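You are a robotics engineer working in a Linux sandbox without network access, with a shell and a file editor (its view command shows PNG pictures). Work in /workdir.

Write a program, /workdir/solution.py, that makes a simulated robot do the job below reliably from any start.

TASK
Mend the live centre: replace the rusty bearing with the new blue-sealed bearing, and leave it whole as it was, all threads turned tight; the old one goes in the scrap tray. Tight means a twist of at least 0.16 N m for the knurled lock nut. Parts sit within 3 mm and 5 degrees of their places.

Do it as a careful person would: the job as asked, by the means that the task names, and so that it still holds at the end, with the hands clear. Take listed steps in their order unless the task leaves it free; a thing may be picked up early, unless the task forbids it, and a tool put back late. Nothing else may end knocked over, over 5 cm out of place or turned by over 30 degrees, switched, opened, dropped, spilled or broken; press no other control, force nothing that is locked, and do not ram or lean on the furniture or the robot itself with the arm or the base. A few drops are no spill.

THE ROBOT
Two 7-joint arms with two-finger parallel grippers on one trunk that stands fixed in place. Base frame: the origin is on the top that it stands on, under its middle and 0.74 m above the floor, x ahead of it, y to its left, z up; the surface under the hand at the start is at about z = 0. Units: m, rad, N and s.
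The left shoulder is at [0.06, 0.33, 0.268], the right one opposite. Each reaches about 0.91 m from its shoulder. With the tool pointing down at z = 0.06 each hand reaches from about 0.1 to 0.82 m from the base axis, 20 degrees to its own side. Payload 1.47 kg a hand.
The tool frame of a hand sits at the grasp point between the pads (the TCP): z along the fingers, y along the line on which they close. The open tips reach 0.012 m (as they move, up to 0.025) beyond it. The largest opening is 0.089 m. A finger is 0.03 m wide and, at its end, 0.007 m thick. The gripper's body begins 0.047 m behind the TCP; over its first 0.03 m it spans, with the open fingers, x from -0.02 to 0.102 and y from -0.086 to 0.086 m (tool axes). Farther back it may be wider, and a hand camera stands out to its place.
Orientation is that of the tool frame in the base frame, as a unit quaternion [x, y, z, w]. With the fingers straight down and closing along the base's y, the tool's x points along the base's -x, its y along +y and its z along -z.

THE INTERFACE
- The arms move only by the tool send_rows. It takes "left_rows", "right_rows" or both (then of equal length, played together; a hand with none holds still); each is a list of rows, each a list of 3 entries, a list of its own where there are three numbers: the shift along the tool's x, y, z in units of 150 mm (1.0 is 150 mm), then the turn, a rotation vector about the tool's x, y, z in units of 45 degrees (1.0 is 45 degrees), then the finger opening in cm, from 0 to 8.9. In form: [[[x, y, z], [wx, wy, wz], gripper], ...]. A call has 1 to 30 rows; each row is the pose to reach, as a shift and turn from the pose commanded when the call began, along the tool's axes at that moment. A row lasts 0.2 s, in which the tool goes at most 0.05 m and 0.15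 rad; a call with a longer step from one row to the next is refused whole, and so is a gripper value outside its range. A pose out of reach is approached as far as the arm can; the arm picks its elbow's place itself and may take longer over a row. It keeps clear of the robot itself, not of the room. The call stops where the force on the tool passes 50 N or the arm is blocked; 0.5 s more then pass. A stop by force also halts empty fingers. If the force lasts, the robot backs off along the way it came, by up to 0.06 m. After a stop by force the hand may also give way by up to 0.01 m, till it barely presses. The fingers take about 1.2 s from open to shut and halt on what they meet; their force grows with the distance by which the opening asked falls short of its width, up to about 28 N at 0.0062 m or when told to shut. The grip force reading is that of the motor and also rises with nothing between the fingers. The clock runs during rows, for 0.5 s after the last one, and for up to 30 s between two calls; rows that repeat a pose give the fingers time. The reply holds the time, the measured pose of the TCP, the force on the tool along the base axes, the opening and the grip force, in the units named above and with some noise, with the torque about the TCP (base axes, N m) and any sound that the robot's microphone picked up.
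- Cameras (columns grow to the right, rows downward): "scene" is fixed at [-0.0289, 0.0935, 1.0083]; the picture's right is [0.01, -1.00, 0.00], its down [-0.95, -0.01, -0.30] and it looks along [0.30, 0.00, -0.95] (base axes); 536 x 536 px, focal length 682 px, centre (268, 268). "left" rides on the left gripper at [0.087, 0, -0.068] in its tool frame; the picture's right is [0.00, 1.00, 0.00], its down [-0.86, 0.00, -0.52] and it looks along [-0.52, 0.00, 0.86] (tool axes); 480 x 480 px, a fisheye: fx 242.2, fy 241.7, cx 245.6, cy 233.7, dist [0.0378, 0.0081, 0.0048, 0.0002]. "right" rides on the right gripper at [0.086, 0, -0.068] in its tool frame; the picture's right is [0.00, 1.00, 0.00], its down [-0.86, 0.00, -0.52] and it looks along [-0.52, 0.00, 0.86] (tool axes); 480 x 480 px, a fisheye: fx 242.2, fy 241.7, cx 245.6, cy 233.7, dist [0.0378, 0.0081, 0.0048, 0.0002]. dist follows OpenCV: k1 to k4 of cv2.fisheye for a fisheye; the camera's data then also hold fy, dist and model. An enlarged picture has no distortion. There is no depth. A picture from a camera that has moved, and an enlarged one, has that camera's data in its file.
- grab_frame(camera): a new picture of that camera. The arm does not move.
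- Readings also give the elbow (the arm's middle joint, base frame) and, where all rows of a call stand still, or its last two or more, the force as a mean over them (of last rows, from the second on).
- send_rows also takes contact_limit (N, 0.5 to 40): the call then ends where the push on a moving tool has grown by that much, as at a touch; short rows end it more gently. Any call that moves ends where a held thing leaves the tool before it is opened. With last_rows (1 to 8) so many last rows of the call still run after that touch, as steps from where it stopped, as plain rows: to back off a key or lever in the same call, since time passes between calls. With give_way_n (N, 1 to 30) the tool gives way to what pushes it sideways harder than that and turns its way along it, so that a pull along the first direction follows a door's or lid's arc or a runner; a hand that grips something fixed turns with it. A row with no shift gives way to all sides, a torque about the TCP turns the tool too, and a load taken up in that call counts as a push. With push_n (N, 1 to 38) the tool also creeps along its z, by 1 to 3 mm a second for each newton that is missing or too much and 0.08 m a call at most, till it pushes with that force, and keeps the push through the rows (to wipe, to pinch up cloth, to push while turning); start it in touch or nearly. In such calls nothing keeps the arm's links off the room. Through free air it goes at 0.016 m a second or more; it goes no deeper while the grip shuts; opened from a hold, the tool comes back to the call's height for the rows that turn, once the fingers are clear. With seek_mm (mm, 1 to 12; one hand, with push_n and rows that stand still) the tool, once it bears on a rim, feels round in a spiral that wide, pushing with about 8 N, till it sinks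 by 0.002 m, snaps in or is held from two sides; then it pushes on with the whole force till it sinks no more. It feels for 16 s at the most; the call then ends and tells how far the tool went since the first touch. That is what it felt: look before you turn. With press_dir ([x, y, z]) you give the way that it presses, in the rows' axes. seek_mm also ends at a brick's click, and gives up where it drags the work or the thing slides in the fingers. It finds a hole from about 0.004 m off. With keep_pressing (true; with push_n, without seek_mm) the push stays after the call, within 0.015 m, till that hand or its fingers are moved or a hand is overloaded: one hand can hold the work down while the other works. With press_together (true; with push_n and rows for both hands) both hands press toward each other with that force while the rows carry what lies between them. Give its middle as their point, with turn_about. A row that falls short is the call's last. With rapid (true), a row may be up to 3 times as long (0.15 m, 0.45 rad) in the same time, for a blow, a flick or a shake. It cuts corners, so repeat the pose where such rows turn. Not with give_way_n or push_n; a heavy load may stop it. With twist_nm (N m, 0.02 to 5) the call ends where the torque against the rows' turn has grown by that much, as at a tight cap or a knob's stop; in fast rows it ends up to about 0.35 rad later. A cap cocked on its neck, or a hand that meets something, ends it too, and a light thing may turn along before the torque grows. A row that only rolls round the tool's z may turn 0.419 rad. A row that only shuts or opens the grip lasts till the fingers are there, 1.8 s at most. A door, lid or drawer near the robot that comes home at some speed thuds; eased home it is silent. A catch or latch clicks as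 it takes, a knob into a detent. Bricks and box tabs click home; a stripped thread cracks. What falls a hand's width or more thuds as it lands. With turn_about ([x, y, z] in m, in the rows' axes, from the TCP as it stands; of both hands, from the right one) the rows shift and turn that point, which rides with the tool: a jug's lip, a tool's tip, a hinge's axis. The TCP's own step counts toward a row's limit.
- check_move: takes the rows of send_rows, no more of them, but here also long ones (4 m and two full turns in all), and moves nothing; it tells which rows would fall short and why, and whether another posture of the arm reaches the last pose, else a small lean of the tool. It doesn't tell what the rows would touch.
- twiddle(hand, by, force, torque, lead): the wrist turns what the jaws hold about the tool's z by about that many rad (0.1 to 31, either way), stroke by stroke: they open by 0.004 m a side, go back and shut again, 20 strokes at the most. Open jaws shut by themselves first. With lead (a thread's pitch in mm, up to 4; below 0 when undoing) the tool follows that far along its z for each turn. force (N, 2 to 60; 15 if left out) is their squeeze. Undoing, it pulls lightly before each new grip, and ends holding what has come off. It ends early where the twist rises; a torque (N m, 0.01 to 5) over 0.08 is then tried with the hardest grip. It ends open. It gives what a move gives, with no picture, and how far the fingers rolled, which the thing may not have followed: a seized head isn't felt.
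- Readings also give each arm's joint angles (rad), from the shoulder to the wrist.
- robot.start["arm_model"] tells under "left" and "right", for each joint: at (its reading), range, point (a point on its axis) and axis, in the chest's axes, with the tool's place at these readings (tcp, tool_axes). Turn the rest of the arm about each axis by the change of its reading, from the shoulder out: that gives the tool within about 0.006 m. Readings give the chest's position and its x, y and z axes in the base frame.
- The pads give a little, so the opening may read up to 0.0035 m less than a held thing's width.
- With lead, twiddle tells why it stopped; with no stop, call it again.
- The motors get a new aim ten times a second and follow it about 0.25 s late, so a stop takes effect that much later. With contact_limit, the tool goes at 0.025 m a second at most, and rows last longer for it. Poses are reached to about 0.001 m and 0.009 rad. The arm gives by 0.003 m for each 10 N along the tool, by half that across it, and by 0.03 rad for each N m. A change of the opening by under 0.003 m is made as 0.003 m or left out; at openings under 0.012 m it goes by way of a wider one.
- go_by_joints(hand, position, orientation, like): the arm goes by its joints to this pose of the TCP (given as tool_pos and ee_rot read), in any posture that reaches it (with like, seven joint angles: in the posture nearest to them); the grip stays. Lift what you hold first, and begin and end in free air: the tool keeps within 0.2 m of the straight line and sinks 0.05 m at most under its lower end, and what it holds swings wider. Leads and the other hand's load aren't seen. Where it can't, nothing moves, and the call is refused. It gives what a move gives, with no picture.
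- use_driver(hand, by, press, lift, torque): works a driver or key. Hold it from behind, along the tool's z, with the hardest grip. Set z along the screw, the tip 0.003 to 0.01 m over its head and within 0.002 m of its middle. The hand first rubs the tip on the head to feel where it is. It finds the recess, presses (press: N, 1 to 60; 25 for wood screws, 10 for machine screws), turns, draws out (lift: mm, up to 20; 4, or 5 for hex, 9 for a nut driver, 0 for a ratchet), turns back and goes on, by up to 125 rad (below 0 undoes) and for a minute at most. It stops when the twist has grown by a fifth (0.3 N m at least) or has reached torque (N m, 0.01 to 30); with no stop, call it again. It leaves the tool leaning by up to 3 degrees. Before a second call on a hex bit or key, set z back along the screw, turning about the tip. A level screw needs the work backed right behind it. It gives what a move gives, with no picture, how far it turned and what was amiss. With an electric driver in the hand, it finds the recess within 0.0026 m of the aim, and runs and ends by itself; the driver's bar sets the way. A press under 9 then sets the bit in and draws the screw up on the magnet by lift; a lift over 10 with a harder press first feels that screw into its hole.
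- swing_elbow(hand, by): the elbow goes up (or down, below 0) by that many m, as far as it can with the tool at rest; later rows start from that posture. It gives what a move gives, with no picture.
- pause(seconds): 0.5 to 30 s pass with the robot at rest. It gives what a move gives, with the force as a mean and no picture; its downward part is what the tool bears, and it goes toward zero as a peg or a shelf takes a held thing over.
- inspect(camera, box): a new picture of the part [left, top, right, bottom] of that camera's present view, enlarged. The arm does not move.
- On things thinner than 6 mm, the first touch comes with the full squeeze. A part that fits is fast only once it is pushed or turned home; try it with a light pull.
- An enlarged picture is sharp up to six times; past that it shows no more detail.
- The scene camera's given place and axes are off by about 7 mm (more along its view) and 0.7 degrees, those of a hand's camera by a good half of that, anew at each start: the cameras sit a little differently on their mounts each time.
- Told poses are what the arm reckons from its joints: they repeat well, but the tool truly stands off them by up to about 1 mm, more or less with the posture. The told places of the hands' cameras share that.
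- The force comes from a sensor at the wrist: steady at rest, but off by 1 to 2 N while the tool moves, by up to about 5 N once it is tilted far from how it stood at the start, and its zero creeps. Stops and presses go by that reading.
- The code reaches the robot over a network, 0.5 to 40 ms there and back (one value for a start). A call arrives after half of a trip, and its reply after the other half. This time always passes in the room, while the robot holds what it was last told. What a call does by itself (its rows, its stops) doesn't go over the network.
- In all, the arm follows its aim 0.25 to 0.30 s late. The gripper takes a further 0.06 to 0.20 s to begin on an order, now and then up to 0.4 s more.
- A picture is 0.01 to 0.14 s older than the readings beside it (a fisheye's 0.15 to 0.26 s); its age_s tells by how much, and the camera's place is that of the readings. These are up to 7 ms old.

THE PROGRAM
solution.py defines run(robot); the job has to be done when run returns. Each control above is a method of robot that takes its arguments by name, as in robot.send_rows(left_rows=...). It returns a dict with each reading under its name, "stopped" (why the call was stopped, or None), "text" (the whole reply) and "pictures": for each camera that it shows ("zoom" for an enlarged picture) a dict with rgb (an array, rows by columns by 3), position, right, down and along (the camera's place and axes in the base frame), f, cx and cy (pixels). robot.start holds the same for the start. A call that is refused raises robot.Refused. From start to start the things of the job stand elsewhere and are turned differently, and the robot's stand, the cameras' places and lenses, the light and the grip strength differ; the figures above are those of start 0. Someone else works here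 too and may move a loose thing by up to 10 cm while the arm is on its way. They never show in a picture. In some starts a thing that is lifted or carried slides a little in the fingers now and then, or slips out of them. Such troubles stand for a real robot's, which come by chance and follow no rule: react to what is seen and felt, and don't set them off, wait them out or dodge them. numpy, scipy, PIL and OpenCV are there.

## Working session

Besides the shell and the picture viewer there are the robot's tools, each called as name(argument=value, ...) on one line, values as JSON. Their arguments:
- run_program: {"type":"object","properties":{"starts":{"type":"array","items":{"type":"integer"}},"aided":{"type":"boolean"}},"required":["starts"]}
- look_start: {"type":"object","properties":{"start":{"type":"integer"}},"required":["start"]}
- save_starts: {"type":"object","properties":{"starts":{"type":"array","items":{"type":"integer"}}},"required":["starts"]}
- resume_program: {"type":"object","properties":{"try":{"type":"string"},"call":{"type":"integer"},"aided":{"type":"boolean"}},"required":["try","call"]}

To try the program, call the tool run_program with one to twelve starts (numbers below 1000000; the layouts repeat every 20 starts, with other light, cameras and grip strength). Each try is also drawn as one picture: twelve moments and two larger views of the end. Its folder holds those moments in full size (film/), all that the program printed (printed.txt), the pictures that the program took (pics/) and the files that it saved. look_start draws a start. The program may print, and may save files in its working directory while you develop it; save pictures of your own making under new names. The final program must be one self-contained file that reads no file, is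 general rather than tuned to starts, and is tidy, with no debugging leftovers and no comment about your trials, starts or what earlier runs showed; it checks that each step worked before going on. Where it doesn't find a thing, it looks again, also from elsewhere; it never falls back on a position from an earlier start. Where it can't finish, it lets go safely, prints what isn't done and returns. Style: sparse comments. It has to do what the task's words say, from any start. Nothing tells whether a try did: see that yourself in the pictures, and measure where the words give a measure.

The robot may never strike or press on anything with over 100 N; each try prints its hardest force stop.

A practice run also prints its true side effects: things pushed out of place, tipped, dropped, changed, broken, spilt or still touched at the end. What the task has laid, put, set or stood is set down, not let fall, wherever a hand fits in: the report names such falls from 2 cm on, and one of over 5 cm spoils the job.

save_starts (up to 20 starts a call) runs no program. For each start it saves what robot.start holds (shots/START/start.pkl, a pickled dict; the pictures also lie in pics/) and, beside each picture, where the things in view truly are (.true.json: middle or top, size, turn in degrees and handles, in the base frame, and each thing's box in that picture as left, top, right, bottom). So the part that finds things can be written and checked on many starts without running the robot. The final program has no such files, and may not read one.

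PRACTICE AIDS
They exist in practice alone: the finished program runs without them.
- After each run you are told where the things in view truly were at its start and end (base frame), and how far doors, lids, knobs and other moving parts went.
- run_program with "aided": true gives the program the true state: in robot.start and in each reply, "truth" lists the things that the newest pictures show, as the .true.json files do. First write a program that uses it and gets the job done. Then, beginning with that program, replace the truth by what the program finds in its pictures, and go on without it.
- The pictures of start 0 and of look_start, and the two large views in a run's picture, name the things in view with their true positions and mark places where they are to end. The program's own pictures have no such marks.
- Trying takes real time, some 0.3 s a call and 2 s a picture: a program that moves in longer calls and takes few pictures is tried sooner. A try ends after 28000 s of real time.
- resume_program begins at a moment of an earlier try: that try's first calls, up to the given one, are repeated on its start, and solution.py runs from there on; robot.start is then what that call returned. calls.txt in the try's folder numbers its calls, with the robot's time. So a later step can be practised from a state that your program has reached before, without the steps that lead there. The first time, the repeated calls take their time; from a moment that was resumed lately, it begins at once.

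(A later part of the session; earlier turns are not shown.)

```bash
cd /workdir; cat dev/p4.py
```

```text
# ---------------------------------------------------------------- the job

HOVER = 0.112
STROKE = 2.5
QUARTER = np.pi / 2
TIGHT = 0.16
PITCHES = [0, -0.2, 0.2, -0.4, 0.4, -0.55, 0.55, -0.7, 0.7, -0.85, 0.85]
HEADINGS = np.arange(6) * np.pi / 3
FLAT = np.array([1.0, 1.0, 0.0])


def pick_poses(part, pitches):
    """Tool poses that take a part across its axis with the ends of the pads, and how awkward each is."""
    axis = part.frame[:, 2]
    tilt = np.arccos(min(axis[2], 1))
    yaws, shifts, foot = YAWS, np.zeros(len(YAWS)), part.base + (part.hold - TIP) * UP
    if tilt > 0.1:
        yaws = rz(np.arctan2(axis[1], axis[0]) + np.repeat([0, np.pi], 5))
        shifts, foot = np.tile([0, -0.006, 0.006, -0.011, 0.011], 2), part.solid()[0] - 0.65 * part.rest(tilt) * UP
    rots = (yaws[:, None] @ DOWN @ ry(np.array(pitches, float))).reshape(-1, 3, 3)
    shifts, slope = np.repeat(shifts, len(pitches)), rots[:, 2, :1]
    foot = foot + shifts[:, None] * unit(axis * FLAT) + UP * (0.015 * abs(slope) - 0.016 * slope ** 2)
    square = -rots[:, :, 2] @ axis
    skew = np.arccos(np.minimum(abs(square) if part.reversible else square, 1))
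    places = foot - TIP * rots[:, :, 2] + 0.016 * slope * rots[:, :, 0]
    return places, rots, tilt + skew + abs(slope[:, 0]) / 2 + 40 * abs(shifts)


def put_poses(grip, bases, frames):
    rots = frames @ grip[1].T
    return bases - rots @ grip[0], rots


class Job:
    def __init__(self, robot):
        self.link = Link(robot)
        self.arms = [Arm(self.link, name) for name in ('left', 'right')]
        self.things = make_things()
        self.plate, self.tray, self.spindle, self.cone, self.nut, self.red, self.spacer, self.rusty, self.blue = self.things
        self.stack = [self.spindle, self.rusty, self.spacer, self.red, self.nut, self.cone]
        self.arm = self.room = self.pilot = None
        self.zooms, self.blocked = [], []
        self.centred = False

    def steps(self):
        yield 'find the live centre', self.survey
        for part in (self.cone, self.nut, self.red, self.spacer):
            yield f'take off the {part.name}', lambda part=part: self.persist(self.take_off, part)
        yield 'put the rusty bearing in the scrap tray', lambda: self.persist(self.scrap, self.rusty)
        for part in (self.blue, self.spacer, self.red, self.nut, self.cone):
            yield f'fit the {part.name}', lambda part=part: self.persist(self.fit_on, part)

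    # Finding things

    def others(self, thing):
        return [other for other in (self.things if isinstance(thing, Part) else (self.plate, self.tray))
                if other.base is not None and other is not thing]

    def spot(self, thing, views, middle, reach, step=0.0025, least=0.48):
        finds = [find for view in views for find in search([view], thing, self.others(thing), middle, reach, step)]
        score, base, frame = max(finds, key=lambda find: find[0], default=(0, None, None))
        if score > least:
            thing.base, thing.frame = base, frame
        return score > least

    def glance(self):
        scene = View(self.link('grab_frame', camera='scene')['pictures']['scene'])
        return [scene, *[arm.look() for arm in self.arms]]

    def survey(self):
        pictures = self.link.readings['pictures']
        views = [View(pictures['scene']), *[View(pictures[arm.name], arm.pose()) for arm in self.arms]]
        for roll in (0.9, 0.9, 0.9, None):
            if self.spot(self.plate, views, [0.25, 0], 0.8):
                break
            if roll is None:
                raise Trouble('the live centre is not to be seen')
            for arm in self.arms:
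                arm.line(arm.pos + 0.03 * UP, rz(-roll * arm.sign * np.sign(arm.read('joint angles')[6])) @ arm.rot)
            views = self.glance()
        self.room = Room(self.plate.base, self.arms)
        self.take_in(views)
        self.choose_arm()
        self.calibrate()

    def take_in(self, views):
        for view in views:
            self.room.add_view(view)
        self.set_axis(self.plate.base)
        for thing in (self.tray, self.blue):
            self.spot(thing, views, self.plate.base, 0.5)
        for thing in (self.plate, self.tray, self.blue):
            if thing.base is not None:
                self.room.account_for(thing.solid())
        self.room.raise_walls(self.plate, self.arms)

    def choose_arm(self):
        """Takes the arm that reaches everything most easily and moves the other one out of its way."""
        places = [thing.base for thing in (self.plate, self.tray, self.blue) if thing.base is not None]

        def effort(arm):
            ranges = np.linalg.norm((places - arm.shoulder)[:, :2], axis=1)
            awkward = (ranges - 0.42) ** 2 + 5 * np.maximum(abs(ranges - 0.45) - 0.21, 0)
            return arm.effort(arm.posture(*pick_poses(self.rusty, [0])[:2])).min() + awkward.sum()

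        self.arm, idle = sorted(self.arms, key=effort)
        self.pilot = Pilot(self.arm, idle, self.room, self.things)
        pilot = Pilot(idle, self.arm, self.room, self.things)
        headings = rz(np.linspace(-1.75, 1.75, 15))
        spots = np.repeat(idle.shoulder * FLAT + headings @ [0.33, 0, 0.48], len(YAWS), 0)
        rots = np.tile(YAWS @ DOWN, (len(headings), 1, 1))
        joints = idle.posture(spots, rots)
        middles, radii = idle.spheres(joints, idle.opening)
        gap = np.min([distance(middles, rod(self.arm.shoulder + 0.2 * UP, place + 0.45 * UP, 0.0)) for place in places], 0)
        nearness = (np.maximum(0.45 + radii - gap, 0) ** 2).sum(-1)
        pilot.hover(spots, rots, 0.0, idle.opening, 5 * nearness)

    def tour(self, middle, headings, radius, height):
        """Yields views of a place from those of the headings that the hand can get to."""
        places = middle * FLAT + rz(headings) @ [radius, 0, height]
        rots = rz(headings + np.pi) @ DOWN
        joints = self.arm.posture(places, rots)
        cost = self.pilot.strain(joints, self.arm.opening)
        order = [k for k in np.argsort(joints[:, 6]) if cost[k] < np.clip(np.sort(cost)[1] + 0.1, 2, 10)]
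        gaps = abs(joints[order, 6] - self.arm.read('joint angles')[6])
        for k in order[::-1] if order and gaps[-1] < gaps[0] else order:
            if self.pilot.travel(places[k], rots[k]):
                view = self.arm.look()
                self.room.add_view(view)
                yield view

    def calibrate(self):
        """Finds the spindle's axis, and with it how the hand's camera sits on its mount."""
        arm, plate = self.arm, self.plate
        views = []
        for view in self.tour(plate.base, np.linspace(-1.75, 1.75, 5), 0.15, 0.34):
            views.append(view)
            self.zooms.append(arm.zoom(view, plate.base + 0.04 * UP, 0.1))
        if not self.spot(plate, views, plate.base, 0.1):
            raise Trouble('the live centre is not to be seen from above')
        self.take_in(views)
        for view in self.tour(plate.base, np.arange(5) * np.pi * 0.4, 0.0, 0.17):
            self.zooms.append(arm.zoom(view, plate.base + 0.04 * UP, 0.095))
        if self.fit_mount(0.02, (0.012, 0.008, 0.005, 0.003, 0.0015, 0.0015)) < 0.4:
            raise Trouble('the live centre does not look as it should')
        for view in views:
            view.remount(arm.mount)
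        self.take_in(views)

    def fit_mount(self, doubt, reaches):
        arm, plate = self.arm, self.plate

        def model(x):
            base = np.array([x[6], x[7], 0.0])
            for zoom in self.zooms:
                zoom.remount(x[:6])
            return [edge for zoom in self.zooms for edge in plate.edges(zoom, base, rz(x[8]) @ plate.frame)
                    + self.cone.edges(zoom, base + self.cone.seat * UP, np.eye(3))]

        spread = np.array([0.004] * 3 + [0.008] * 3 + [doubt, doubt, 0.2])
        x, share = fit(model, [*arm.mount, *plate.base[:2], 0], spread, reaches)
        arm.mount, plate.frame = x[:6], rz(x[8]) @ plate.frame
        self.set_axis(np.array([x[6], x[7], 0.0]))
        return share

    def set_axis(self, base):
        self.plate.base = base
        for part in self.stack:
            part.base, part.frame = base + part.seat * UP, np.eye(3)

    def confirm(self, thing):
        """Looks whether a thing still stands upright in its place, and measures that in an enlarged picture."""
        view = self.arm.look()
        zoom = self.arm.zoom(view, thing.solid()[0], thing.size + 0.03)
        if not self.spot(thing, [view, zoom], thing.base, 0.025, 0.001, 0.7 if thing is self.tray else 0.4):
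            return False
        x, share = fit(lambda x: thing.edges(zoom, thing.base + [x[0], x[1], 0], rz(x[2]) @ thing.frame), np.zeros(3),
                       np.array([0.01, 0.01, 0.2 if thing is self.tray else 1e-4]), (0.006, 0.003, 0.0015, 0.001))
        thing.base, thing.frame = thing.base + [x[0], x[1], 0], rz(x[2]) @ thing.frame
        return share > 0.35

    def hunt(self, thing):
        """Looks all round for a thing that may have moved or fallen, and closely at whatever may be it."""
        last, thing.base = self.plate.base if thing.base is None else thing.base, None
        others = self.others(thing)
        for middle in (last, self.plate.base, *self.plate.base + ring(0.22, count=4)):
            views = list(self.tour(middle, HEADINGS, 0.1, 0.3))
            for score, base, frame in search(views, thing, others, middle, 0.5, 0.004, 2, True) if views else ():
                centre = base + thing.height / 2 * frame[:, 2]
                if score > 0.3 and self.room.gap(centre[None] + 0.1 * UP) > 0 and self.examine(thing, centre, frame):
                    return
                others.append(replace(self.spindle, base=centre * FLAT, radius=0.008))
        raise Trouble(f'the {thing.name} is not to be found')

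    def examine(self, thing, middle, frame):
        zooms = []
        for headings, radius, height in ((HEADINGS, 0.095, 0.22), (HEADINGS + 0.5, 0.175, 0.33)):
            if len(zooms) < 4:
                zooms += [self.arm.zoom(view, middle, thing.size + 0.05)
                          for view in self.tour(middle, headings, radius - thing.size, height)]
        if len(zooms) < 2:
            return False
        finds = search(zooms, thing, self.others(thing), middle, 0.01 + thing.size / 2, 0.0015, 4, True)[:1]
        finds.append((0.0, middle - thing.height / 2 * frame[:, 2], frame))
        if thing.reversible and finds[0][0] < 0.7:
            finds = [polish(zooms, 4, thing, *find[1:]) for find in finds]
        score, base, frame = max(finds, key=lambda find: find[0])
        if score > 0.47:
            thing.base, thing.frame = base, frame
        return score > 0.47

    # Handling parts

    def lower(self, pos, guarded=0.035, limit=5, step=0.003):
        """Goes forward to a place, the last part of the way by feel. Returns how far short of it the hand stopped."""
        arm = self.arm
        way = arm.rot[:, 2]
        if (pos - arm.pos) @ way < guarded or arm.line(pos - guarded * way):
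            arm.line(pos, step=step, contact_limit=limit)
        return (pos - arm.pose()[0]) @ way

    def rise(self, height):
        if height > self.arm.pos[2] + 0.002:
            self.arm.line(self.arm.pos - self.arm.rot[:, 2] * (height - self.arm.pos[2]), step=0.015)

    def take(self, part, pos):
        arm = self.arm
        if self.lower(pos, max(part.height, 2 * part.radius * (1 - part.frame[2, 2])) + 0.012) > 0.003:
            self.blocked.append((pos, arm.rot))
            raise Mishap(f'the fingers met something on the way to the {part.name}')
        arm.still(opening=0.0)
        if not arm.grips(part):
            raise Mishap(f'the {part.name} is not between the fingers')
        (base,), (frame,) = part.facing(part.base[None], part.frame[None], arm.pos + arm.rot @ [0.3, 0, -1])
        arm.held, self.centred = part, False
        arm.grip = arm.rot.T @ (base - arm.pos) * [1, 0, 1], arm.rot.T @ frame

    def centre(self, part):
        """Grips a standing part again after a quarter turn, which leaves it in the middle of the hand."""
        arm = self.arm
        first = arm.pose()[0]
        arm.opening = 2 * part.radius + 0.012
        arm.follow([(arm.pos, arm.rot, arm.opening), *self.roll(QUARTER)])
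        arm.still(opening=0.0)
        second, rot = arm.pose()
        arm.grip, self.centred = (np.array([(first - second) @ rot[:, 0], 0, arm.grip[0][2]]), arm.rot.T), True

    def release(self):
        arm, part = self.arm, self.arm.held
        pos, rot = arm.pose()
        part.base, part.frame = pos + rot @ arm.grip[0], np.eye(3)
        arm.held = None
        arm.still(opening=2 * part.radius + 0.014)
        self.rise(max(HOVER, part.base[2] + part.height) + part.hold)

    def pull_off(self, part):
        arm = self.arm
        arm.still(1, 2 * part.radius + 0.016)
        places, rots, _ = pick_poses(part, [0])
        lift = max(HOVER - part.base[2], 0.02)
        best = self.pilot.hover(places, rots, max(lift, part.height - part.hold + 0.035), arm.opening, spare=self.stack)
        self.take(part, places[best])
        self.stack.remove(part)
        if not arm.line(places[best] + lift * UP, step=0.005):
            self.release()
            raise Mishap(f'the {part.name} does not come off')

    def hover_to_pick(self, part):
        """Returns where the hand has to go forward to, and whether it has room for a quarter turn there."""
        places, rots, awkward = pick_poses(part, PITCHES)
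        turning = self.pilot.turning_cost(places, rots, QUARTER, 2 * part.radius + 0.012, [part]) + 100 * awkward
        extra = np.where(turning < 1, turning, 4 + 3 * awkward)
        for place, rot in self.blocked:
            extra = extra + 15 * np.exp(-np.linalg.norm(places - place, axis=1) / 0.006 - abs(rots - rot).max((1, 2)) / 0.4)
        best = self.pilot.hover(places, rots, HOVER, self.arm.opening, extra, [part])
        return places[best], turning[best] < 1

    def pick_up(self, part):
        self.arm.still(1, 2 * part.radius + 0.024)
        if part.base is None:
            self.hunt(part)
        elif part.frame[2, 2] > 0.99:
            self.hover_to_pick(part)
            if not self.confirm(part):
                self.hunt(part)
        place, roomy = self.hover_to_pick(part)
        self.take(part, place)
        if roomy:
            self.centre(part)
        self.rise(self.arm.pos[2] + HOVER)

    def fetch(self, part):
        if self.arm.held:
            return
        if part not in self.stack:
            self.pick_up(part)
        elif part is self.nut:
            self.unscrew()
        else:
            self.pull_off(part)

    def set_down(self, pos):
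        short = self.lower(pos + 0.005 * self.arm.rot[:, 2], 0.03, 4)
        if not 0.0005 < short < 0.018:
            raise Mishap(f'the {self.arm.held.name} was not felt to land')
        self.release()

    def free_spots(self, part):
        """The best places on the bench for putting a part by, and their costs."""
        spots = self.plate.base + np.concatenate([ring(radius, count=24) for radius in np.arange(0.1, 0.32, 0.03)])
        room = np.min([distance(spots, thing.solid()) - 0.03 * (thing is self.cone) for thing in self.others(part)], 0)
        room = np.minimum(room, self.room.gap(spots + 0.01 * UP)) - part.radius - 0.03 * (part is self.cone)
        reach = np.linalg.norm((spots - self.arm.shoulder)[:, :2], axis=1)
        cost = (np.maximum(5 - 100 * room, 0) ** 2 + 10 * np.linalg.norm(spots - self.plate.base, axis=1)
                + 40 * np.maximum(abs(reach - 0.45) - 0.15, 0))
        keep = np.argsort(cost)[:40]
        return spots[keep], cost[keep]

    def park(self, part):
        """Stands a part on the bench. One that is held very askew is set on its rim and left to settle."""
        arm = self.arm
        spots, extra = self.free_spots(part)
        spots, flat = np.repeat(spots, len(YAWS), 0), np.tile(YAWS @ DOWN, (len(spots), 1, 1))
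        opening = 2 * part.radius + 0.024
        turning = self.pilot.turning_cost(spots + part.hold * UP, flat, QUARTER, opening, ())
        extra = extra + np.minimum(turning.reshape(len(extra), -1).min(1), 20)
        axis = arm.grip[1][:, 2]
        skew = np.arctan2(axis[0], -axis[2])
        lean = np.clip(skew - np.clip(skew, -0.45, 0.87), *np.array([-1, 1]) * (0.7 if part.reversible else 0.2))
        rots = flat @ ry(skew - lean)
        places = spots + part.rest(lean) * UP - rots @ (arm.grip[0] + part.height / 2 * axis)
        places[:, 2] = np.maximum(places[:, 2], TIP * np.cos(skew - lean) + 0.015 * abs(np.sin(skew - lean)))
        best = self.pilot.hover(places, rots, HOVER, opening, np.repeat(extra, len(YAWS)))
        self.set_down(places[best])
        part.base = spots[best]

    def take_off(self, part):
        self.fetch(part)
        self.park(part)

    def hover_over_tray(self, part):
        arm, tray = self.arm, self.tray
        leans = np.repeat([0, -0.15, 0.15, -0.3, 0.3, -0.45, 0.45], len(YAWS))
        frames = turn(leans[:, None] * unit(np.cross(UP, tray.base - arm.shoulder))) @ np.tile(YAWS, (7, 1, 1))
        floor = UP * (tray.floor + part.radius * np.sin(abs(leans)))[:, None]
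        places, rots = put_poses(arm.grip, tray.base + floor, frames)
        extra = 4 * abs(leans) + 2 * (rots[:, :, 1] @ tray.frame[:, 1]) ** 2
        return places[self.pilot.hover(places, rots, HOVER, 2 * part.radius + 0.014, extra, [tray])]

    def is_scrapped(self, part):
        return (not self.arm.held and self.tray.base is not None and self.tray.covers(part.base)
                and part.solid()[0][2] < self.tray.floor + part.height)

    def scrap(self, part):
        tray = self.tray
        self.fetch(part)
        if self.arm.grip[1][2, 2] > -0.9:
            self.park(part)
            self.pick_up(part)
        if tray.base is None:
            self.hunt(tray)
        self.hover_over_tray(part)
        if not self.confirm(tray):
            self.hunt(tray)
        self.set_down(self.hover_over_tray(part))
        part.base[2] = tray.floor
        if not self.confirm(tray):
            self.hunt(tray)
        if not self.is_scrapped(part):
            raise Mishap(f'the {part.name} is not in the tray')

    def fit_on(self, part):
        self.fetch(part)
        if not self.centred:
            self.park(part)
            self.pick_up(part)
        self.centred = False
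        if self.arm.grip[1][2, 2] > -0.998:
            raise Mishap(f'the {part.name} could not be taken from straight above')
        if part is self.nut:
            self.screw_on()
        else:
            self.slide_on(part)
        self.release()
        if not self.feel_for(part) or abs(part.base[2] - part.seat) > 0.0025:
            raise Mishap(f'the {part.name} does not lie on its seat')

    def slide_on(self, part):
        """Lowers a part over the spindle. Where it catches on a shoulder, feels round for the way on."""
        arm = self.arm
        places, rots = put_poses(arm.grip, self.plate.base + (part.seat - 0.003) * UP, YAWS)
        best = self.pilot.hover(places, rots, HOVER - part.seat + 0.003, 2 * part.radius + 0.014, spare=self.stack)
        seat = places[best]
        for width in (3, 3, 5):
            if self.lower(seat, 1, 8, 0.002) > 0.005:
                arm.still(5, push_n=10, seek_mm=width)
            if arm.pos[2] < seat[2] + 0.009:
                return
            arm.line(seat * FLAT + (arm.pos[2] + 0.005) * UP, rots[best])
        raise Mishap(f'the {part.name} does not go down to its seat')

    def feel_for(self, part):
        """Feels for a part with the fingertips astride the spindle. Returns whether it is there, and notes how high."""
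        arm = self.arm
        below = self.plate.base + (part.seat + part.shoulder + TIP - 0.006) * UP
        lift = SPINDLE_TOP + 0.03 - part.seat
        self.rise(below[2] + lift)
        arm.still(1, 0.024)
        self.stack = [other for other in self.stack if other is not part]
        part.base, part.frame = self.plate.base + SPINDLE_TOP * UP, np.eye(3)
        self.pilot.hover(np.tile(below, (len(YAWS), 1)), YAWS @ DOWN, lift, arm.opening, spare=[*self.stack, part])
        short = self.lower(below, 1)
        self.rise(below[2] + lift)
        part.base[2] = part.seat + short - 0.006
        if short > 0.003:
            self.stack.append(part)
        return short > 0.003

    # The nut

    def roll(self, angle, step=0.418, lead=0.0):
        """Poses that turn the hand about the upright, anticlockwise from above, rising by the lead at each turn."""
        arm = self.arm
        angles = np.linspace(0, angle, int(abs(angle) / step) + 2)[1:]
        return [(arm.pos + lead * a / (2 * np.pi) * UP, rz(a) @ arm.rot, arm.opening) for a in angles]

    def hover_for_nut(self, angle):
        """Goes over the spindle, turned so that the wrist is free for a stroke."""
        arm, nut = self.arm, self.nut
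        rots = YAWS @ DOWN
        places = self.plate.base + nut.seat * UP - rots @ (arm.grip[0] if arm.held else nut.hold * UP)
        turning = self.pilot.turning_cost(places, rots, angle, 0.045, self.stack)
        self.pilot.hover(places, rots, HOVER - nut.seat, 0.045, turning, self.stack)

    def regrip(self, rot, height):
        """Opens the hand, turns it back and shuts it on the nut again. Returns the force and twist while it was open."""
        arm = self.arm
        arm.opening = 2 * self.nut.radius + 0.012
        back = self.roll(Rotation.from_matrix(rot @ arm.rot.T).as_rotvec()[2])
        pos = self.plate.base + (height + self.nut.hold) * UP
        arm.follow([(arm.pos, arm.rot, arm.opening), *back, (pos, rot, arm.opening)])
        zero = arm.read('wrist_force')[2], arm.read('ft_torque')[2]
        arm.still(1, 0.0)
        return zero

    def unscrew(self):
        arm, nut = self.arm, self.nut
        arm.still(1, 2 * nut.radius + 0.014)
        self.hover_for_nut(STROKE)
        start, weight = arm.rot, arm.read('wrist_force')[2]
        self.take(nut, nut.base + nut.hold * UP)
        height, centres = nut.base[2], []
        for stroke in range(26):
            before = arm.pose()[0]
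            poses = self.roll(STROKE, 0.418 if stroke else 0.12, PITCH)
            arm.follow([*poses, *[(poses[-1][0] + 0.003 * UP, *poses[-1][1:])] * 3])
            height = min(height + PITCH * STROKE / (2 * np.pi), SPINDLE_TOP)
            if weight - arm.read('wrist_force')[2] < 3 and arm.line(arm.pos + 0.012 * UP, step=0.002, contact_limit=6):
                self.stack.remove(nut)
                arm.grip = nut.hold * UP, arm.rot.T
                self.fit_mount(1e-6, (0.003, 0.0015, 0.0015))
                self.rise(HOVER + nut.hold)
                return
            # A nut that sits off the hand's axis leads the hand round the spindle's.
            after, rot = arm.pose()
            chord = start[:, 0] - rot[:, 0]
            offset = (after - before) @ chord / (chord @ chord)
            centres.append((before + after + offset * (start[:, 0] + rot[:, 0])) / 2)
            self.set_axis(np.mean(centres[len(centres) // 2:], 0) * FLAT)
            weight, _ = self.regrip(start, height)
        self.release()
        raise Mishap('the lock nut does not come off')

    def screw_on(self):
        arm, nut = self.arm, self.nut
        self.hover_for_nut(-STROKE)
        start, height = arm.rot, SPINDLE_TOP
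        self.lower(arm.pos + (SPINDLE_TOP - 0.004 - HOVER) * UP, 1, 4, 0.002)
        for stroke in range(26):
            free = arm.follow(self.roll(-STROKE, 0.418 if stroke else 0.1, PITCH), twist_nm=0.12)
            height = max(height - free * PITCH * STROKE / (2 * np.pi), nut.seat)
            _, zero = self.regrip(start, height)
            if not free:
                if self.tighten(zero):
                    return
                self.regrip(start, height)
        self.release()
        raise Mishap('the lock nut does not come tight')

    def tighten(self, zero):
        """Turns on in small steps and reads the twist at rest. Returns whether the nut has borne enough of it."""
        most = 0.0
        for _ in range(35):
            self.arm.follow(self.roll(-0.04) * 3)
            most = max(most, self.arm.read('ft_torque')[2] - zero)
            if most > 2 * TIGHT:
                break
        print(f'The lock nut has taken {most:.2f} N m.')
        return most > 1.4 * TIGHT

    # Seeing it through

    def persist(self, step, part):
        for attempt in range(7):
            try:
                if attempt:
                    self.recover(part)
                return step(part)
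            except Mishap as mishap:
                print(f'Trying again: {mishap}.')
        if not (part is self.rusty and self.is_scrapped(part)):
            raise Trouble(f'the {part.name} could not be handled')
        self.rise(HOVER + part.hold)

    def recover(self, part):
        """Backs off and, unless the hand still holds the part, finds out where it has got to."""
        arm, last = self.arm, part.base
        if arm.held:
            self.rise(HOVER + part.hold)
            return
        if not arm.opening:
            arm.still(1, 2 * part.radius + 0.016)
        if not self.feel_for(part):
            part.base = last
            self.hunt(part)

    def withdraw(self):
        """Puts down what the hand may still hold and takes the hand clear."""
        arm = self.arm
        with suppress(Mishap):
            if arm.held:
                self.rise(HOVER + arm.held.hold)
                self.park(arm.held)
        with suppress(Mishap):
            if arm.held:
                arm.line(arm.pos * FLAT, step=0.003, contact_limit=4)
                self.release()
        self.rise(0.22)


def run(robot):
    job = Job(robot)
    steps = list(job.steps())
    try:
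        while steps:
            steps[0][1]()
            steps.pop(0)
        print('The live centre is mended.')
    except (Trouble, Mishap, robot.Refused) as trouble:
        print(f'Giving up: {trouble}. Not done: {"; ".join(name for name, _ in steps)}.')
    if job.arm:
        job.withdraw()
```

```bash
cd /workdir; cat dev/build.sh dev/seed.sh dev/dbg.py dev/x5.py dev/x4.py dev/x3.py; ls runs | tail -20
```

```text
#!/bin/bash
cd /workdir
cat dev/p1.py dev/p2.py dev/p3.py dev/p4.py > dev/clean.py
if [ "$1" = clean ]; then cp dev/clean.py solution.py; else cat dev/clean.py dev/dbg.py $@ > solution.py; fi
python3 -c "import solution" && wc -l solution.py
#!/bin/bash
cd /workdir; echo "$1" > dev/x0.py; dev/build.sh dev/x0.py ${2:-dev/x1.py}


# ======== DEBUG TAIL
import functools, pickle, traceback
np.set_printoptions(precision=4, suppress=True, linewidth=200)
TRUE = {}
_print, _LOG = print, []
def print(*a):
    s = ' '.join(str(x) for x in a).replace('array', '').replace('np.float64', '')
    if not _LOG: _LOG.append(open('log.txt', 'w'))
    _LOG[0].write(s + '\n'); _LOG[0].flush()
    if s.startswith(('Trying', 'Giving', 'The ', 'FAIL')): _print(s[:150])
JOB = []
VERBOSE = 1
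SAVE = 0
_T0 = time.time()
def _key(name):
    if 'valve' in name: return name
    for k in ('cone', 'blue', 'rusty', 'spacer', 'nut', 'tray', 'leaflet'):
        if k in name: return k
    return 'red' if 'bearing' in name else name
def _absorb(reply):
    for t in reply.get('truth', []) or []:
        if 'centre' in t: TRUE[_key(t['name'])] = dict(t, clock=JOB[0].link.readings['clock'] if JOB else 0)
_call = Link.__call__
def _logged(self, control, **a):
    if time.time() - _T0 > 5400: raise SystemExit('real time')
    try: r = _call(self, control, **a)
    except self.robot.Refused as e:
        self.calls_left += 1
        print('      REFUSED', control, e); raise
    _absorb(r)
    if SAVE and control in ('grab_frame', 'inspect'):
        pickle.dump(dict(pictures=r['pictures'], truth=r.get('truth'), pose=JOB[0].arm.pose(), mount=JOB[0].arm.mount, things=[(t.base, t.frame) for t in JOB[0].things],
                         stack=[JOB[0].things.index(t) for t in JOB[0].stack]), open('shot_%d.pkl' % (1500 - self.calls_left), 'wb'))
    n = 1500 - self.calls_left
    if control in ('send_rows', 'go_by_joints') and (VERBOSE or r['stopped']):
        h = a.get('hand') or ('left' if 'left_rows' in a else 'right')
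        R = Rotation.from_quat(r[h + '_ee_rot']).as_matrix()
        print('      #%d %.1f %s%s p=%s yaw=%.0f tilt=%.1f F=%s Tz=%.3f w=%.4f %s %s' % (n, r['clock'], control[:4], len(a.get(h + '_rows', [])) or '', r[h + '_tool_pos'],
              np.degrees(np.arctan2(R[1, 0], R[0, 0])), np.degrees(np.arccos(min(1, -R[2, 2]))), r[h + '_wrist_force'], r[h + '_ft_torque'][2], r[h + '_grip_width'],
              {k: v for k, v in a.items() if k in ('contact_limit', 'twist_nm', 'push_n', 'seek_mm')} or '', (r['stopped'] or '')[:60]))
    if control == 'check_move' and 'every row is in reach' not in r['text']: print('      CHECK', r['text'][:300])
    for line in r['text'].split('\n'):
        if any(w in line.lower() for w in ('sound', 'heard', 'thud', 'crack', 'click', 'microphone')): print('      SOUND', line)
    return r
Link.__call__ = _logged
def _cmp(thing):
    t = TRUE.get(_key(thing.name))
    if t is None or thing.base is None: return ''
    return 'est %s true %s tilt %s z %s @%.0f err %s' % (thing.base, t['centre'], t['tilt'], t['foot_top_z'], t['clock'], np.round((thing.solid()[0] - t['centre']) * 1000, 1))
def _wrap(cls, name, after=None):
    f = getattr(cls, name)
    @functools.wraps(f)
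    def g(self, *a, **k):
        th = a[0] if a and isinstance(a[0], (Part, Box)) else None
        if after is None: print('>>', name, th.name if th else '', 't=%.0f' % JOB[0].link.readings['clock'], '#%d' % (1500 - JOB[0].link.calls_left))
        r = f(self, *a, **k)
        if after: after(self, r, th, a)
        return r
    setattr(cls, name, g)
_init = Job.__init__
def _newinit(self, robot):
    _init(self, robot); JOB[:] = [self]; _absorb(robot.start)
Job.__init__ = _newinit
for _n in ('pull_off', 'pick_up', 'park', 'scrap', 'fit_on', 'unscrew', 'screw_on', 'recover', 'centre', 'hunt', 'take_off'): _wrap(Job, _n)
_wrap(Job, 'spot', lambda s, r, th, a: a[3] > 0.03 and print('   spot', th.name, r, _cmp(th)))
_wrap(Job, 'confirm', lambda s, r, th, a: print('   confirm', th.name, r, _cmp(th)))
_wrap(Job, 'examine', lambda s, r, th, a: print('   examine', th.name, r, a[1], _cmp(th), th.frame[:, 2] if r else ''))
_search = search
def search(views, thing, others, middle, reach, step, votes=1, fallen=False):
    t0 = time.time(); r = _search(views, thing, others, middle, reach, step, votes, fallen)
    if fallen:
        print('   search', thing.name, len(views), 'views', reach, '%.1fs' % (time.time() - t0), [('%.2f' % s, b + thing.height / 2 * f[:, 2], f[:, 2].round(2)) for s, b, f in r])
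        pickle.dump(dict(views=[(v.picture, v.tool, v.bench) for v in views], mount=JOB[0].arm.mount, thing=JOB[0].things.index(thing), things=[(t.base, t.frame) for t in JOB[0].things],
                         args=(middle, reach, step, votes, fallen), truth=TRUE.get(_key(thing.name))), open('search_%d.pkl' % (1500 - JOB[0].link.calls_left), 'wb'))
    elif reach < 0.03: print('   score', thing.name, ['%.2f' % s for s, b, f in r])
    return r
_fit = fit
def fit(*a):
    r = _fit(*a); print('   share %.2f' % r[1]); return r
def _cal(s, r, th, a):
    print('   calibrated', s.arm.name, r, s.arm.mount, _cmp(s.cone), 'walls', [(w.round(2), round(o - w @ s.plate.base, 2)) for w, o in s.room.walls])
    s.room.gap(np.zeros((1, 3)))
    h = ((s.room.field < 0) * np.arange(1, s.room.free.shape[2] + 1)).max(2)
    cv2.imwrite('room.png', cv2.resize(cv2.applyColorMap((h[::-1, ::-1] * 9).astype(np.uint8), cv2.COLORMAP_JET), None, fx=4, fy=4, interpolation=0))
_wrap(Job, 'calibrate', _cal)
_wrap(Pilot, 'hover', lambda s, r, th, a: print('   hover', s.arm.name, s.arm.pos, 'strain %.2f' % s.cost(a[0][r], a[1][r], a[3], s.things), 'q', s.arm.read('joint angles')))

_wrap(Job, 'fit_mount', lambda s, r, th, a: print('   mount', r, s.arm.mount, s.plate.base))
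_wrap(Job, 'feel_for', lambda s, r, th, a: print('   felt', th.name, r, '%.1f mm over its seat' % (1000 * (th.base[2] - th.seat))))
def save_state(j):
    a = j.arm
    d = dict(things=[(t.base, t.frame) for t in j.things], stack=[j.things.index(t) for t in j.stack], arm=a.name,
             arms=[(b.mount, b.pos, b.rot, b.opening, b.held and j.things.index(b.held), b.grip) for b in j.arms],
             free=np.packbits(j.room.free), walls=j.room.walls, mid=j.room.cells[0, 0, 0] + 0.6, model=j.link.readings['arm_model'], left=j.link.calls_left, centred=j.centred,
             readings={k: v for k, v in j.link.readings.items() if k != 'pictures'})
    pickle.dump(d, open('state_%d.pkl' % (1500 - j.link.calls_left), 'wb'))
def load_state(robot, f):
    d = pickle.load(open(f, 'rb'))
    class Shim:
        start = dict(d['readings'], **robot.start)
        def __getattr__(s, k): return getattr(robot, k)
    j = Job(Shim()); j.link.calls_left = d['left']
    for t, (b, fr) in zip(j.things, d['things']): t.base, t.frame = b, fr
    j.stack = [j.things[k] for k in d['stack']]
    for b, (m, p, r, o, h, g) in zip(j.arms, d['arms']): b.mount, b.pos, b.rot, b.opening, b.held, b.grip = m, p, r, o, h and j.things[h], g
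    j.arm, idle = sorted(j.arms, key=lambda b: b.name != d['arm'])
    j.room = Room(d['mid'], j.arms); j.room.free = np.unpackbits(d['free'])[:j.room.free.size].reshape(j.room.free.shape) > 0; j.room.walls = d['walls']
    j.pilot = Pilot(j.arm, idle, j.room, j.things); j.zooms = []; j.centred = d.get('centred', False)
    return j
def peek(j, tag=''):
    j.arm.look(); a = j.arm
    if a.held:
        pos, rot = a.pose(); t = TRUE.get(_key(a.held.name))
        mid = pos + rot @ (a.grip[0] + a.grip[1][:, 2] * a.held.height / 2)
        print('   PEEK', tag, a.held.name, 'true-expected (tool axes, mm)', np.round(rot.T @ (t['centre'] - mid) * 1000, 1), 'tilt', t['tilt'], 'z', t['foot_top_z'], '@%.0f' % t['clock'])
_fetch = Job.fetch
def _newfetch(self, part):
    save_state(self); _fetch(self, part); save_state(self)
Job.fetch = _newfetch
_hover = Pilot.hover
def _newhover(self, *a, **k):
    r = _hover(self, *a, **k)
    if self.arm.held and 'truth' in self.arm.link.readings: peek(JOB[0])
    return r
Pilot.hover = _newhover

# ======== practice only: lets parts fall on the way, to exercise the recovery
import os
_rng = np.random.default_rng(int.from_bytes(os.urandom(4), 'little'))
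_ARMED, _COUNT = [False], {}
_fetch2 = Job.fetch
def _armfetch(self, part):
    _fetch2(self, part)
    _COUNT[part] = _COUNT.get(part, 0)
    _ARMED[0] = _rng.random() < PDROP.get(_key(part.name), 0.5) and _COUNT[part] < 2
Job.fetch = _armfetch
_swing = Arm.swing
def _dropswing(self, pos, rot):
    far = np.linalg.norm((pos - self.pos)[:2])
    if self.held and _ARMED[0] and far > 0.03:
        _ARMED[0] = False; _COUNT[self.held] += 1
        count = int(np.linalg.norm(pos - self.pos) / 0.025) + 1
        way = Rotation.from_matrix(rot @ self.rot.T).as_rotvec()
        way *= min(1, 0.12 * count / (np.linalg.norm(way) + 1e-9)) * _rng.uniform()
        k = _rng.integers(count + 1)
        poses = [(self.pos + min(1, (i + 1) / count) * (pos - self.pos), turn(min(1, (i + 1) / count) * way) @ self.rot, 0.0 if i < k else 2 * self.held.radius + 0.003) for i in range(min(k + 2, 30))]
        print('The test lets the', self.held.name, 'fall at', k, 'of', count, poses[-1][0].round(3))
        self.follow(poses)
        self.still(3, 0.0)
    return _swing(self, pos, rot)
Arm.swing = _dropswing
_hunt2 = Job.hunt
def _saidhunt(self, thing):
    _hunt2(self, thing)
    t = TRUE.get(_key(thing.name))
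    print('The hunt ends: %s at %s tilt %.0f true %s' % (thing.name, thing.solid()[0].round(3), np.degrees(np.arccos(min(1, thing.frame[2, 2]))), t and (t['centre'], t['tilt'])))
Job.hunt = _saidhunt
def run(robot):
    j = load_state(robot, '/workdir/runs/%s/state_%d.pkl' % (RUN, K))
    steps = list(j.steps())[FIRST:LAST]
    try:
        while steps:
            steps[0][1](); steps.pop(0)
        print('The steps are done.')
    except (Trouble, Mishap, robot.Refused) as trouble:
        print(f'Giving up: {trouble}.')
    j.withdraw()
def upset(j, part, mode, rng):
    arm = j.arm
    centre = j.centre
    j.centre = lambda part: None
    if mode == 'lie':
        p0 = -0.7 if part is j.cone else -0.55
        arm.still(1, 2 * part.radius + 0.024)
        places, rots, _ = pick_poses(part, [p0])
        j.take(part, places[j.pilot.hover(places, rots, HOVER, arm.opening, spare=[part])])
        j.rise(arm.pos[2] + HOVER)
        spots, extra = j.free_spots(part)
        spots, rots = np.repeat(spots, len(YAWS), 0), np.tile(YAWS @ DOWN @ ry(np.pi / 2 + p0), (len(spots), 1, 1))
        places = spots + part.radius * UP - rots @ (arm.grip[0] + part.height / 2 * arm.grip[1][:, 2])
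        best = j.pilot.hover(places, rots, HOVER, arm.opening + 0.07, np.repeat(extra, len(YAWS)) + rng.uniform(0, 2, len(rots)))
        print('short', j.lower(places[best] + 0.004 * arm.rot[:, 2], 0.04, 4))
        j.release()
    else:
        j.pick_up(part)
        side = rng.choice([-1, 1])
        at = {'lean': j.plate.base + j.plate.frame @ [rng.uniform(-0.04, 0.04), side * (0.0415 + 0.005), 0.017],
              'plate': j.plate.base + j.plate.frame @ [side * 0.041, rng.uniform(-0.02, 0.02), 0.016],
              'tray': j.tray.base + j.tray.frame @ [side * 0.043, rng.uniform(-0.02, 0.02), 0.035]}[mode]
        places, rots = put_poses(arm.grip, at, YAWS)
        best = j.pilot.hover(places, rots, HOVER, 2 * part.radius + 0.014)
        j.lower(places[best])
        j.release()
    j.centre = centre
    arm.still(5); arm.look()
    print('UPSET', part.name, mode, TRUE[_key(part.name)])
    part.base = arm.pos * FLAT + ring(0.1)[rng.integers(12)]

def run(robot):
    global VERBOSE
    VERBOSE = 0
    j = load_state(robot, '/workdir/runs/%s/state_%d.pkl' % (RUN, K))
    arm = j.arm
    rng = np.random.default_rng(SEED)
    for name, mode in MODES:
        part = getattr(j, name)
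        try:
            upset(j, part, mode, rng)
            first = [1]
            def step(part):
                if first: first.pop(); raise Mishap('test')
                j.take_off(part)
            VERBOSE = 1
            j.persist(step, part)
            VERBOSE = 0
            arm.still(3); arm.look()
            print('RESULT', part.name, mode, part.base, TRUE[_key(part.name)])
        except (Mishap, Trouble) as e:
            print('FAIL', part.name, mode, e); j.withdraw()
            if part.base is None: part.base = np.array(TRUE[_key(part.name)]['centre']) * FLAT
018_start28
018_start34
018_start38
019_start38
020_start28
020_start34
020_start38
020_start43
020_start44
020_start46
020_start47
020_start52
021_start34
022_start34
023_start61
023_start64
023_start65
023_start67
023_start68
023_start74
```

```bash
cd /workdir; for d in runs/023_*; do echo == $d; cat $d/printed.txt | head -50; done; cat dev/t14.py dev/t20.py dev/t21.py dev/t18.py
```

```text
== runs/023_start61
The test lets the cone head fall at 2 of 7 [0.188 0.105 0.42 ]
Trying again: the cone head has slipped out.
The hunt ends: cone head at [0.033 0.221 0.026] tilt 90 true ([0.034, 0.229, 0.027], 120)
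Trying again: the hand cannot get there.
The hunt ends: cone head at [0.032 0.221 0.026] tilt 90 true ([0.034, 0.229, 0.027], 120)
Trying again: the hand cannot get there.
Giving up: the cone head is not to be found. Not done: take off the cone head; take off the lock nut; take off the red bearing; take off the spacer; p
== runs/023_start64
The test lets the cone head fall at 3 of 7 [0.155 0.116 0.42 ]
Trying again: the cone head has slipped out.
The hunt ends: cone head at [0.168 0.123 0.044] tilt 0 true ([0.168, 0.122, 0.044], 0)
The test lets the lock nut fall at 3 of 6 [0.274 0.052 0.2  ]
Trying again: the lock nut has slipped out.
The hunt ends: lock nut at [0.294 0.05  0.015] tilt 90 true ([0.292, 0.049, 0.015], 90)
The test lets the lock nut fall at 0 of 6 [0.305 0.006 0.123]
Trying again: the lock nut has slipped out.
The hunt ends: lock nut at [0.26  0.06  0.006] tilt 0 true ([0.26, 0.059, 0.007], 0)
The test lets the spacer fall at 2 of 7 [0.316 0.087 0.141]
Trying again: the spacer has slipped out.
The hunt ends: spacer at [ 0.325 -0.097  0.015] tilt 90 true ([0.324, -0.098, 0.015], 90)
Trying again: the spacer was not felt to land.
Trying again: the spacer was not felt to land.
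Trying again: the spacer was not felt to land.
Trying again: the spacer was not felt to land.
Trying again: the spacer was not felt to land.
Trying again: the spacer was not felt to land.
Giving up: the spacer could not be handled. Not done: take off the spacer; put the rusty bearing in the scrap tray; fit the blue bearing; fit the spac
== runs/023_start65
The test lets the red bearing fall at 6 of 6 [0.108 0.09  0.138]
Trying again: the red bearing has slipped out.
The hunt ends: red bearing at [0.106 0.099 0.006] tilt 0 true ([0.106, 0.099, 0.006], 0)
The test lets the spacer fall at 5 of 6 [ 0.26  -0.11   0.141]
Trying again: the spacer has slipped out.
The hunt ends: spacer at [ 0.259 -0.104  0.009] tilt 0 true ([0.259, -0.105, 0.009], 0)
The test lets the rusty bearing fall at 7 of 12 [ 0.242 -0.208  0.33 ]
Trying again: the rusty bearing has slipped out.
The hunt ends: rusty bearing at [ 0.229 -0.205  0.006] tilt 0 true ([0.228, -0.203, 0.006], 0)
The test lets the rusty bearing fall at 2 of 5 [ 0.251 -0.264  0.139]
Trying again: the rusty bearing has slipped out.
The hunt ends: rusty bearing at [ 0.208 -0.252  0.01 ] tilt 0 true ([0.208, -0.252, 0.01], 180)
Trying again: the rusty bearing has slipped out.
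The hunt ends: rusty bearing at [ 0.225 -0.366  0.021] tilt 90 true ([0.224, -0.367, 0.014], 169)
Trying again: the fingers met something on the way to the rusty bearing.
The hunt ends: rusty bearing at [ 0.226 -0.369  0.017] tilt 26 true ([0.224, -0.369, 0.014], 169)
Trying again: the fingers met something on the way to the rusty bearing.
The hunt ends: rusty bearing at [ 0.224 -0.366  0.021] tilt 90 true ([0.223, -0.366, 0.014], 169)
Trying again: the fingers met something on the way to the rusty bearing.
The hunt ends: rusty bearing at [ 0.225 -0.368  0.016] tilt 29 true ([0.224, -0.367, 0.014], 169)
Trying again: the fingers met something on the way to the rusty bearing.
Giving up: the rusty bearing could not be handled. Not done: put the rusty bearing in the scrap tray; fit the blue bearing; fit the spacer; fit the re
== runs/023_start67
The test lets the cone head fall at 5 of 8 [0.147 0.663 0.42 ]
Trying again: the cone head has slipped out.
The hunt ends: cone head at [0.158 0.64  0.044] tilt 0 true ([0.157, 0.64, 0.044], 0)
The test lets the lock nut fall at 6 of 7 [0.272 0.658 0.14 ]
Trying again: the lock nut has slipped out.
The hunt ends: lock nut at [0.276 0.663 0.006] tilt 0 true ([0.275, 0.664, 0.007], 0)
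The test lets the red bearing fall at 8 of 11 [0.241 0.735 0.138]
Trying again: the red bearing has slipped out.
The hunt ends: red bearing at [0.153 0.617 0.006] tilt 0 true ([0.152, 0.617, 0.006], 180)
The test lets the red bearing fall at 0 of 7 [0.178 0.657 0.138]
Trying again: the red bearing has slipped out.
The hunt ends: red bearing at [0.201 0.6   0.006] tilt 0 true ([0.2, 0.601, 0.006], 180)
The test lets the blue bearing fall at 11 of 14 [0.199 0.53  0.137]
Trying again: the blue bearing has slipped out.
The hunt ends: blue bearing at [0.157 0.558 0.013] tilt 20 true ([0.157, 0.558, 0.015], 29)
The test lets the blue bearing fall at 0 of 10 [0.078 0.602 0.33 ]
Trying again: the blue bearing has slipped out.
The hunt ends: blue bearing at [0.133 0.506 0.006] tilt 0 true ([0.132, 0.506, 0.006], 180)
The test lets the spacer fall at 11 of 13 [0.211 0.51  0.141]
Trying again: the spacer has slipped out.
Giving up: the spacer is not to be found. Not done: fit the spacer; fit the red bearing; fit the lock nut; fit the cone head.
== runs/023_start68
Trying again: the cone head has slipped out.
The test lets the cone head fall at 7 of 8 [0.283 0.085 0.42 ]
Trying again: the cone head has slipped out.
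The hunt ends: cone head at [0.284 0.087 0.044] tilt 0 true ([0.284, 0.088, 0.044], 0)
The test lets the red bearing fall at 2 of 11 [0.198 0.    0.138]
Trying again: the red bearing has slipped out.
The hunt ends: red bearing at [0.189 0.076 0.006] tilt 0 true ([0.19, 0.076, 0.006], 180)
Trying again: the red bearing has slipped out.
Giving up: the red bearing is not to be found. Not done: take off the red bearing; take off the spacer; put the rusty bearing in the scrap tray; fit t
== runs/023_start74
The test lets the cone head fall at 1 of 7 [ 0.195 -0.098  0.42 ]
Trying again: the cone head has slipped out.
The hunt ends: cone head at [ 0.237 -0.143  0.026] tilt 90 true ([0.239, -0.144, 0.026], 90)
The test lets the lock nut fall at 0 of 5 [ 0.105 -0.072  0.14 ]
Trying again: the lock nut has slipped out.
The hunt ends: lock nut at [-0.08  -0.302 -0.002] tilt 54 true ([-0.081, -0.306, 0.007], 180)
Trying again: the hand cannot get there.
The hunt ends: lock nut at [-0.081 -0.306  0.006] tilt 0 true ([-0.081, -0.306, 0.007], 180)
The test lets the red bearing fall at 11 of 13 [-0.145 -0.175  0.42 ]
Trying again: the red bearing has slipped out.
The hunt ends: red bearing at [-0.154 -0.201  0.006] tilt 0 true ([0.141, -0.057, 0.072], 0)
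The test lets the rusty bearing fall at 7 of 12 [ 0.303 -0.212  0.33 ]
Trying again: the rusty bearing has slipped out.
The hunt ends: rusty bearing at [ 0.381 -0.363  0.006] tilt 0 true ([0.381, -0.363, 0.006], 0)
The test lets the rusty bearing fall at 1 of 5 [ 0.367 -0.304  0.14 ]
Trying again: the rusty bearing has slipped out.
The hunt ends: rusty bearing at [ 0.327 -0.403  0.006] tilt 0 true ([0.327, -0.403, 0.006], 180)
Trying again: the fingers met something on the way to the blue bearing.
The hunt ends: blue bearing at [0.077 0.189 0.006] tilt 0 true ([0.077, 0.189, 0.006], 0)
The test lets the blue bearing fall at 0 of 8 [0.086 0.075 0.137]
Trying again: the blue bearing has slipped out.
The hunt ends: blue bearing at [0.082 0.111 0.023] tilt 90 true ([0.082, 0.112, 0.021], 90)
Trying again: the blue bearing could not be taken from straight above.
The test lets the blue bearing fall at 4 of 22 [ 0.219 -0.215  0.25 ]
Trying again: the blue bearing has slipped out.
The hunt ends: blue bearing at [ 0.201 -0.169  0.006] tilt 0 true ([0.201, -0.169, 0.006], 0)
Trying again: the blue bearing could not be taken from straight above.
Trying again: the hand cannot get there.
Trying again: the lock nut has slipped out.
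Trying again: the lock nut has slipped out.
The test lets the lock nut fall at 6 of 8 [0.069 0.119 0.14 ]
Trying again: the lock nut has slipped out.
The hunt ends: lock nut at [0.088 0.085 0.006] tilt 0 true ([0.089, 0.085, 0.007], 180)
Trying again: the hand cannot get there.
Trying again: the hand cannot get there.
Trying again: the hand cannot get there.
Trying again: the hand cannot get there.
Giving up: the lock nut could not be handled. Not done: fit the lock nut; fit the cone head.
import pickle, glob, sys, time, re, numpy as np
exec(open('/workdir/dev/p1.py').read()+open('/workdir/dev/p2.py').read())
np.set_printoptions(precision=3, suppress=True, linewidth=200)
def load(f):
    d=pickle.load(open(f,'rb'))
    things=make_things()
    for t,(b,fr) in zip(things,d['things']): t.base,t.frame=b,fr
    views=[View(p,tool,d['mount'],bench) for p,tool,bench in d['views']]
    thing=things[d['thing']]
    others=[o for o in things if o.base is not None and o is not thing]
    return d,views,thing,others
def sheet(files,out,S=400):
    rows=[]
    for f in files:
        d,views,thing,others=load(f)
        finds=search(views,thing,others,*d['args'])
        if 'P' in sys.argv[1]: finds=[polish(views,4,thing,d['args'][0]-thing.height/2*UP,np.eye(3))]
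        if 'U' in sys.argv[1]: finds=[(0,d['args'][0]-thing.height/2*UP,np.eye(3))]
        print(f,thing.name,[('%.2f'%s,b+thing.height/2*fr[:,2],fr[:,2]) for s,b,fr in finds])
        row=[]
        for v in views[:4]:
            im=v.picture['rgb'][...,::-1].copy()
            k=S/im.shape[0]; im=cv2.resize(im,(S,S))
            if finds:
                s,b,fr=finds[0]
                B,F=thing.facing(b[None],fr[None],v.eye)
                txt=[]
                for (c,p),col in zip(thing.probes,[(0,255,255),(255,0,255),(0,255,0),(255,255,255)]):
                    P=B[0]+p@F[0].T
                    txt.append('%.2f'%v.shows(c,P).mean())
                    for u in v.project(P): cv2.circle(im,tuple((u*k).astype(int).tolist()),1,col,-1)
                P=thing.outskirts(B,F,v)[0]; txt.append('%.2f'%v.shows(thing.ground,P).mean())
                for u in v.project(P): cv2.circle(im,tuple((u*k).astype(int).tolist()),1,(0,0,255),-1)
                cv2.putText(im,' '.join(txt),(3,14),0,0.45,(255,255,255),1)
            row.append(im)
        row+= [np.zeros((S,S,3),np.uint8)]*(4-len(row))
        rows.append(np.hstack(row))
    cv2.imwrite(out,np.vstack(rows))
if __name__=='__main__':
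    sheet(['/workdir/runs/%s/search_%s.pkl'%(sys.argv[1].strip('PU'),k) for k in sys.argv[2:]],'/workdir/dev/o.png')
import sys
A=sys.argv[:]
exec(open('/workdir/dev/t14.py').read().split("if __name__")[0])
d,views,thing,others=load('/workdir/runs/%s/search_%s.pkl'%(A[1],A[2]))
c=np.array(eval(A[3])); R=float(A[4]) if len(A)>4 else 0.05
finds=search(views,thing,others,c,0.012,0.002,d['args'][3],True); print([(round(s,2),b+thing.height/2*f[:,2],f[:,2]) for s,b,f in finds])
row=[]
for v in views:
    u=v.project(c); h=int(max(12,v.picture['f']*R/np.linalg.norm(c-v.eye)))
    im=cv2.copyMakeBorder(v.picture['rgb'][...,::-1],400,400,400,400,0); x,y=int(u[0])+400-h,int(u[1])+400-h
    if x<0 or y<0 or x+2*h>im.shape[1] or y+2*h>im.shape[0]: continue
    im=cv2.resize(im[y:y+2*h,x:x+2*h],(400,400),interpolation=cv2.INTER_CUBIC); k=200/h
    if finds:
        s,b,fr=finds[0]; B,F=thing.facing(b[None],fr[None],v.eye); txt=[]
        for (cc,p),col in zip(thing.probes,[(0,255,255),(255,0,255),(0,255,0),(255,255,255)]):
            P=B[0]+p@F[0].T; txt.append('%.2f'%v.shows(cc,P).mean())
            for w in v.project(P): cv2.circle(im,tuple(((w+400-[x,y])*k).astype(int).tolist()),2,col,-1)
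        P=thing.outskirts(B,F,v)[0]; txt.append('%.2f'%v.shows(thing.ground,P).mean())
        for w in v.project(P): cv2.circle(im,tuple(((w+400-[x,y])*k).astype(int).tolist()),2,(0,0,255),-1)
        cv2.putText(im,' '.join(txt),(3,14),0,0.5,(255,255,255),1)
    row.append(im)
row+=[np.zeros((400,400,3),np.uint8)]*(-len(row)%3)
cv2.imwrite('/workdir/dev/o.png',np.vstack([np.hstack(row[i:i+3]) for i in range(0,len(row),3)]))
import sys,os
sys.path.insert(0,'/workdir'); os.chdir('/tmp')
exec(open('/workdir/dev/clean.py').read()+open('/workdir/dev/dbg.py').read())
print=_print
class R:
    start={}
    Refused=Exception
j=load_state(R(),'/workdir/runs/%s/state_%s.pkl'%tuple(sys.argv[1:3]))
arm=j.arm
print('at',arm.pos,arm.read('joint angles'),arm.held and arm.held.name,[ (t.name,t.base) for t in j.things])
def hover(self, places, rots, lift, opening, extra=0.0, spare=()):
    behind = places - lift * rots[:, :, 2]
    joints = arm.posture(behind, rots)
    cost = self.cost(places, rots, opening, spare) + self.strain(joints, opening, spare) + extra
    cost = cost + 0.05 * np.nan_to_num(abs(joints - arm.read('joint angles')).max(-1))
    for b in np.argsort(cost)[:14]: print('%.2f'%cost[b],places[b],behind[b],joints[b].round(2))
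    sys.exit()
Pilot.hover=hover
j.park(arm.held)
import sys; sys.argv.append('x')
exec(open('/workdir/dev/t14.py').read().split("if __name__")[0])
for f in sorted(glob.glob('/workdir/runs/%s/search_*.pkl'%sys.argv[1]),key=lambda f:(f.split('search_')[0],int(f.split('_')[-1][:-4]))):
    d,views,thing,others=load(f)
    al=search(views,thing,others,*d['args'])
    if d['args'][1]<0.1 and al and thing.reversible: al.append(polish(views,4,thing,*al[0][1:]))
    t=d.get('truth')
    fmt=lambda L:[('%.2f'%s,(b+thing.height/2*fr[:,2]).round(3).tolist(),int(np.degrees(np.arccos(min(1,fr[2,2]))))) for s,b,fr in L]
    print(f[14:],thing.name,len(views),fmt(al),'T',t and (t['centre'],t['tilt']))
```

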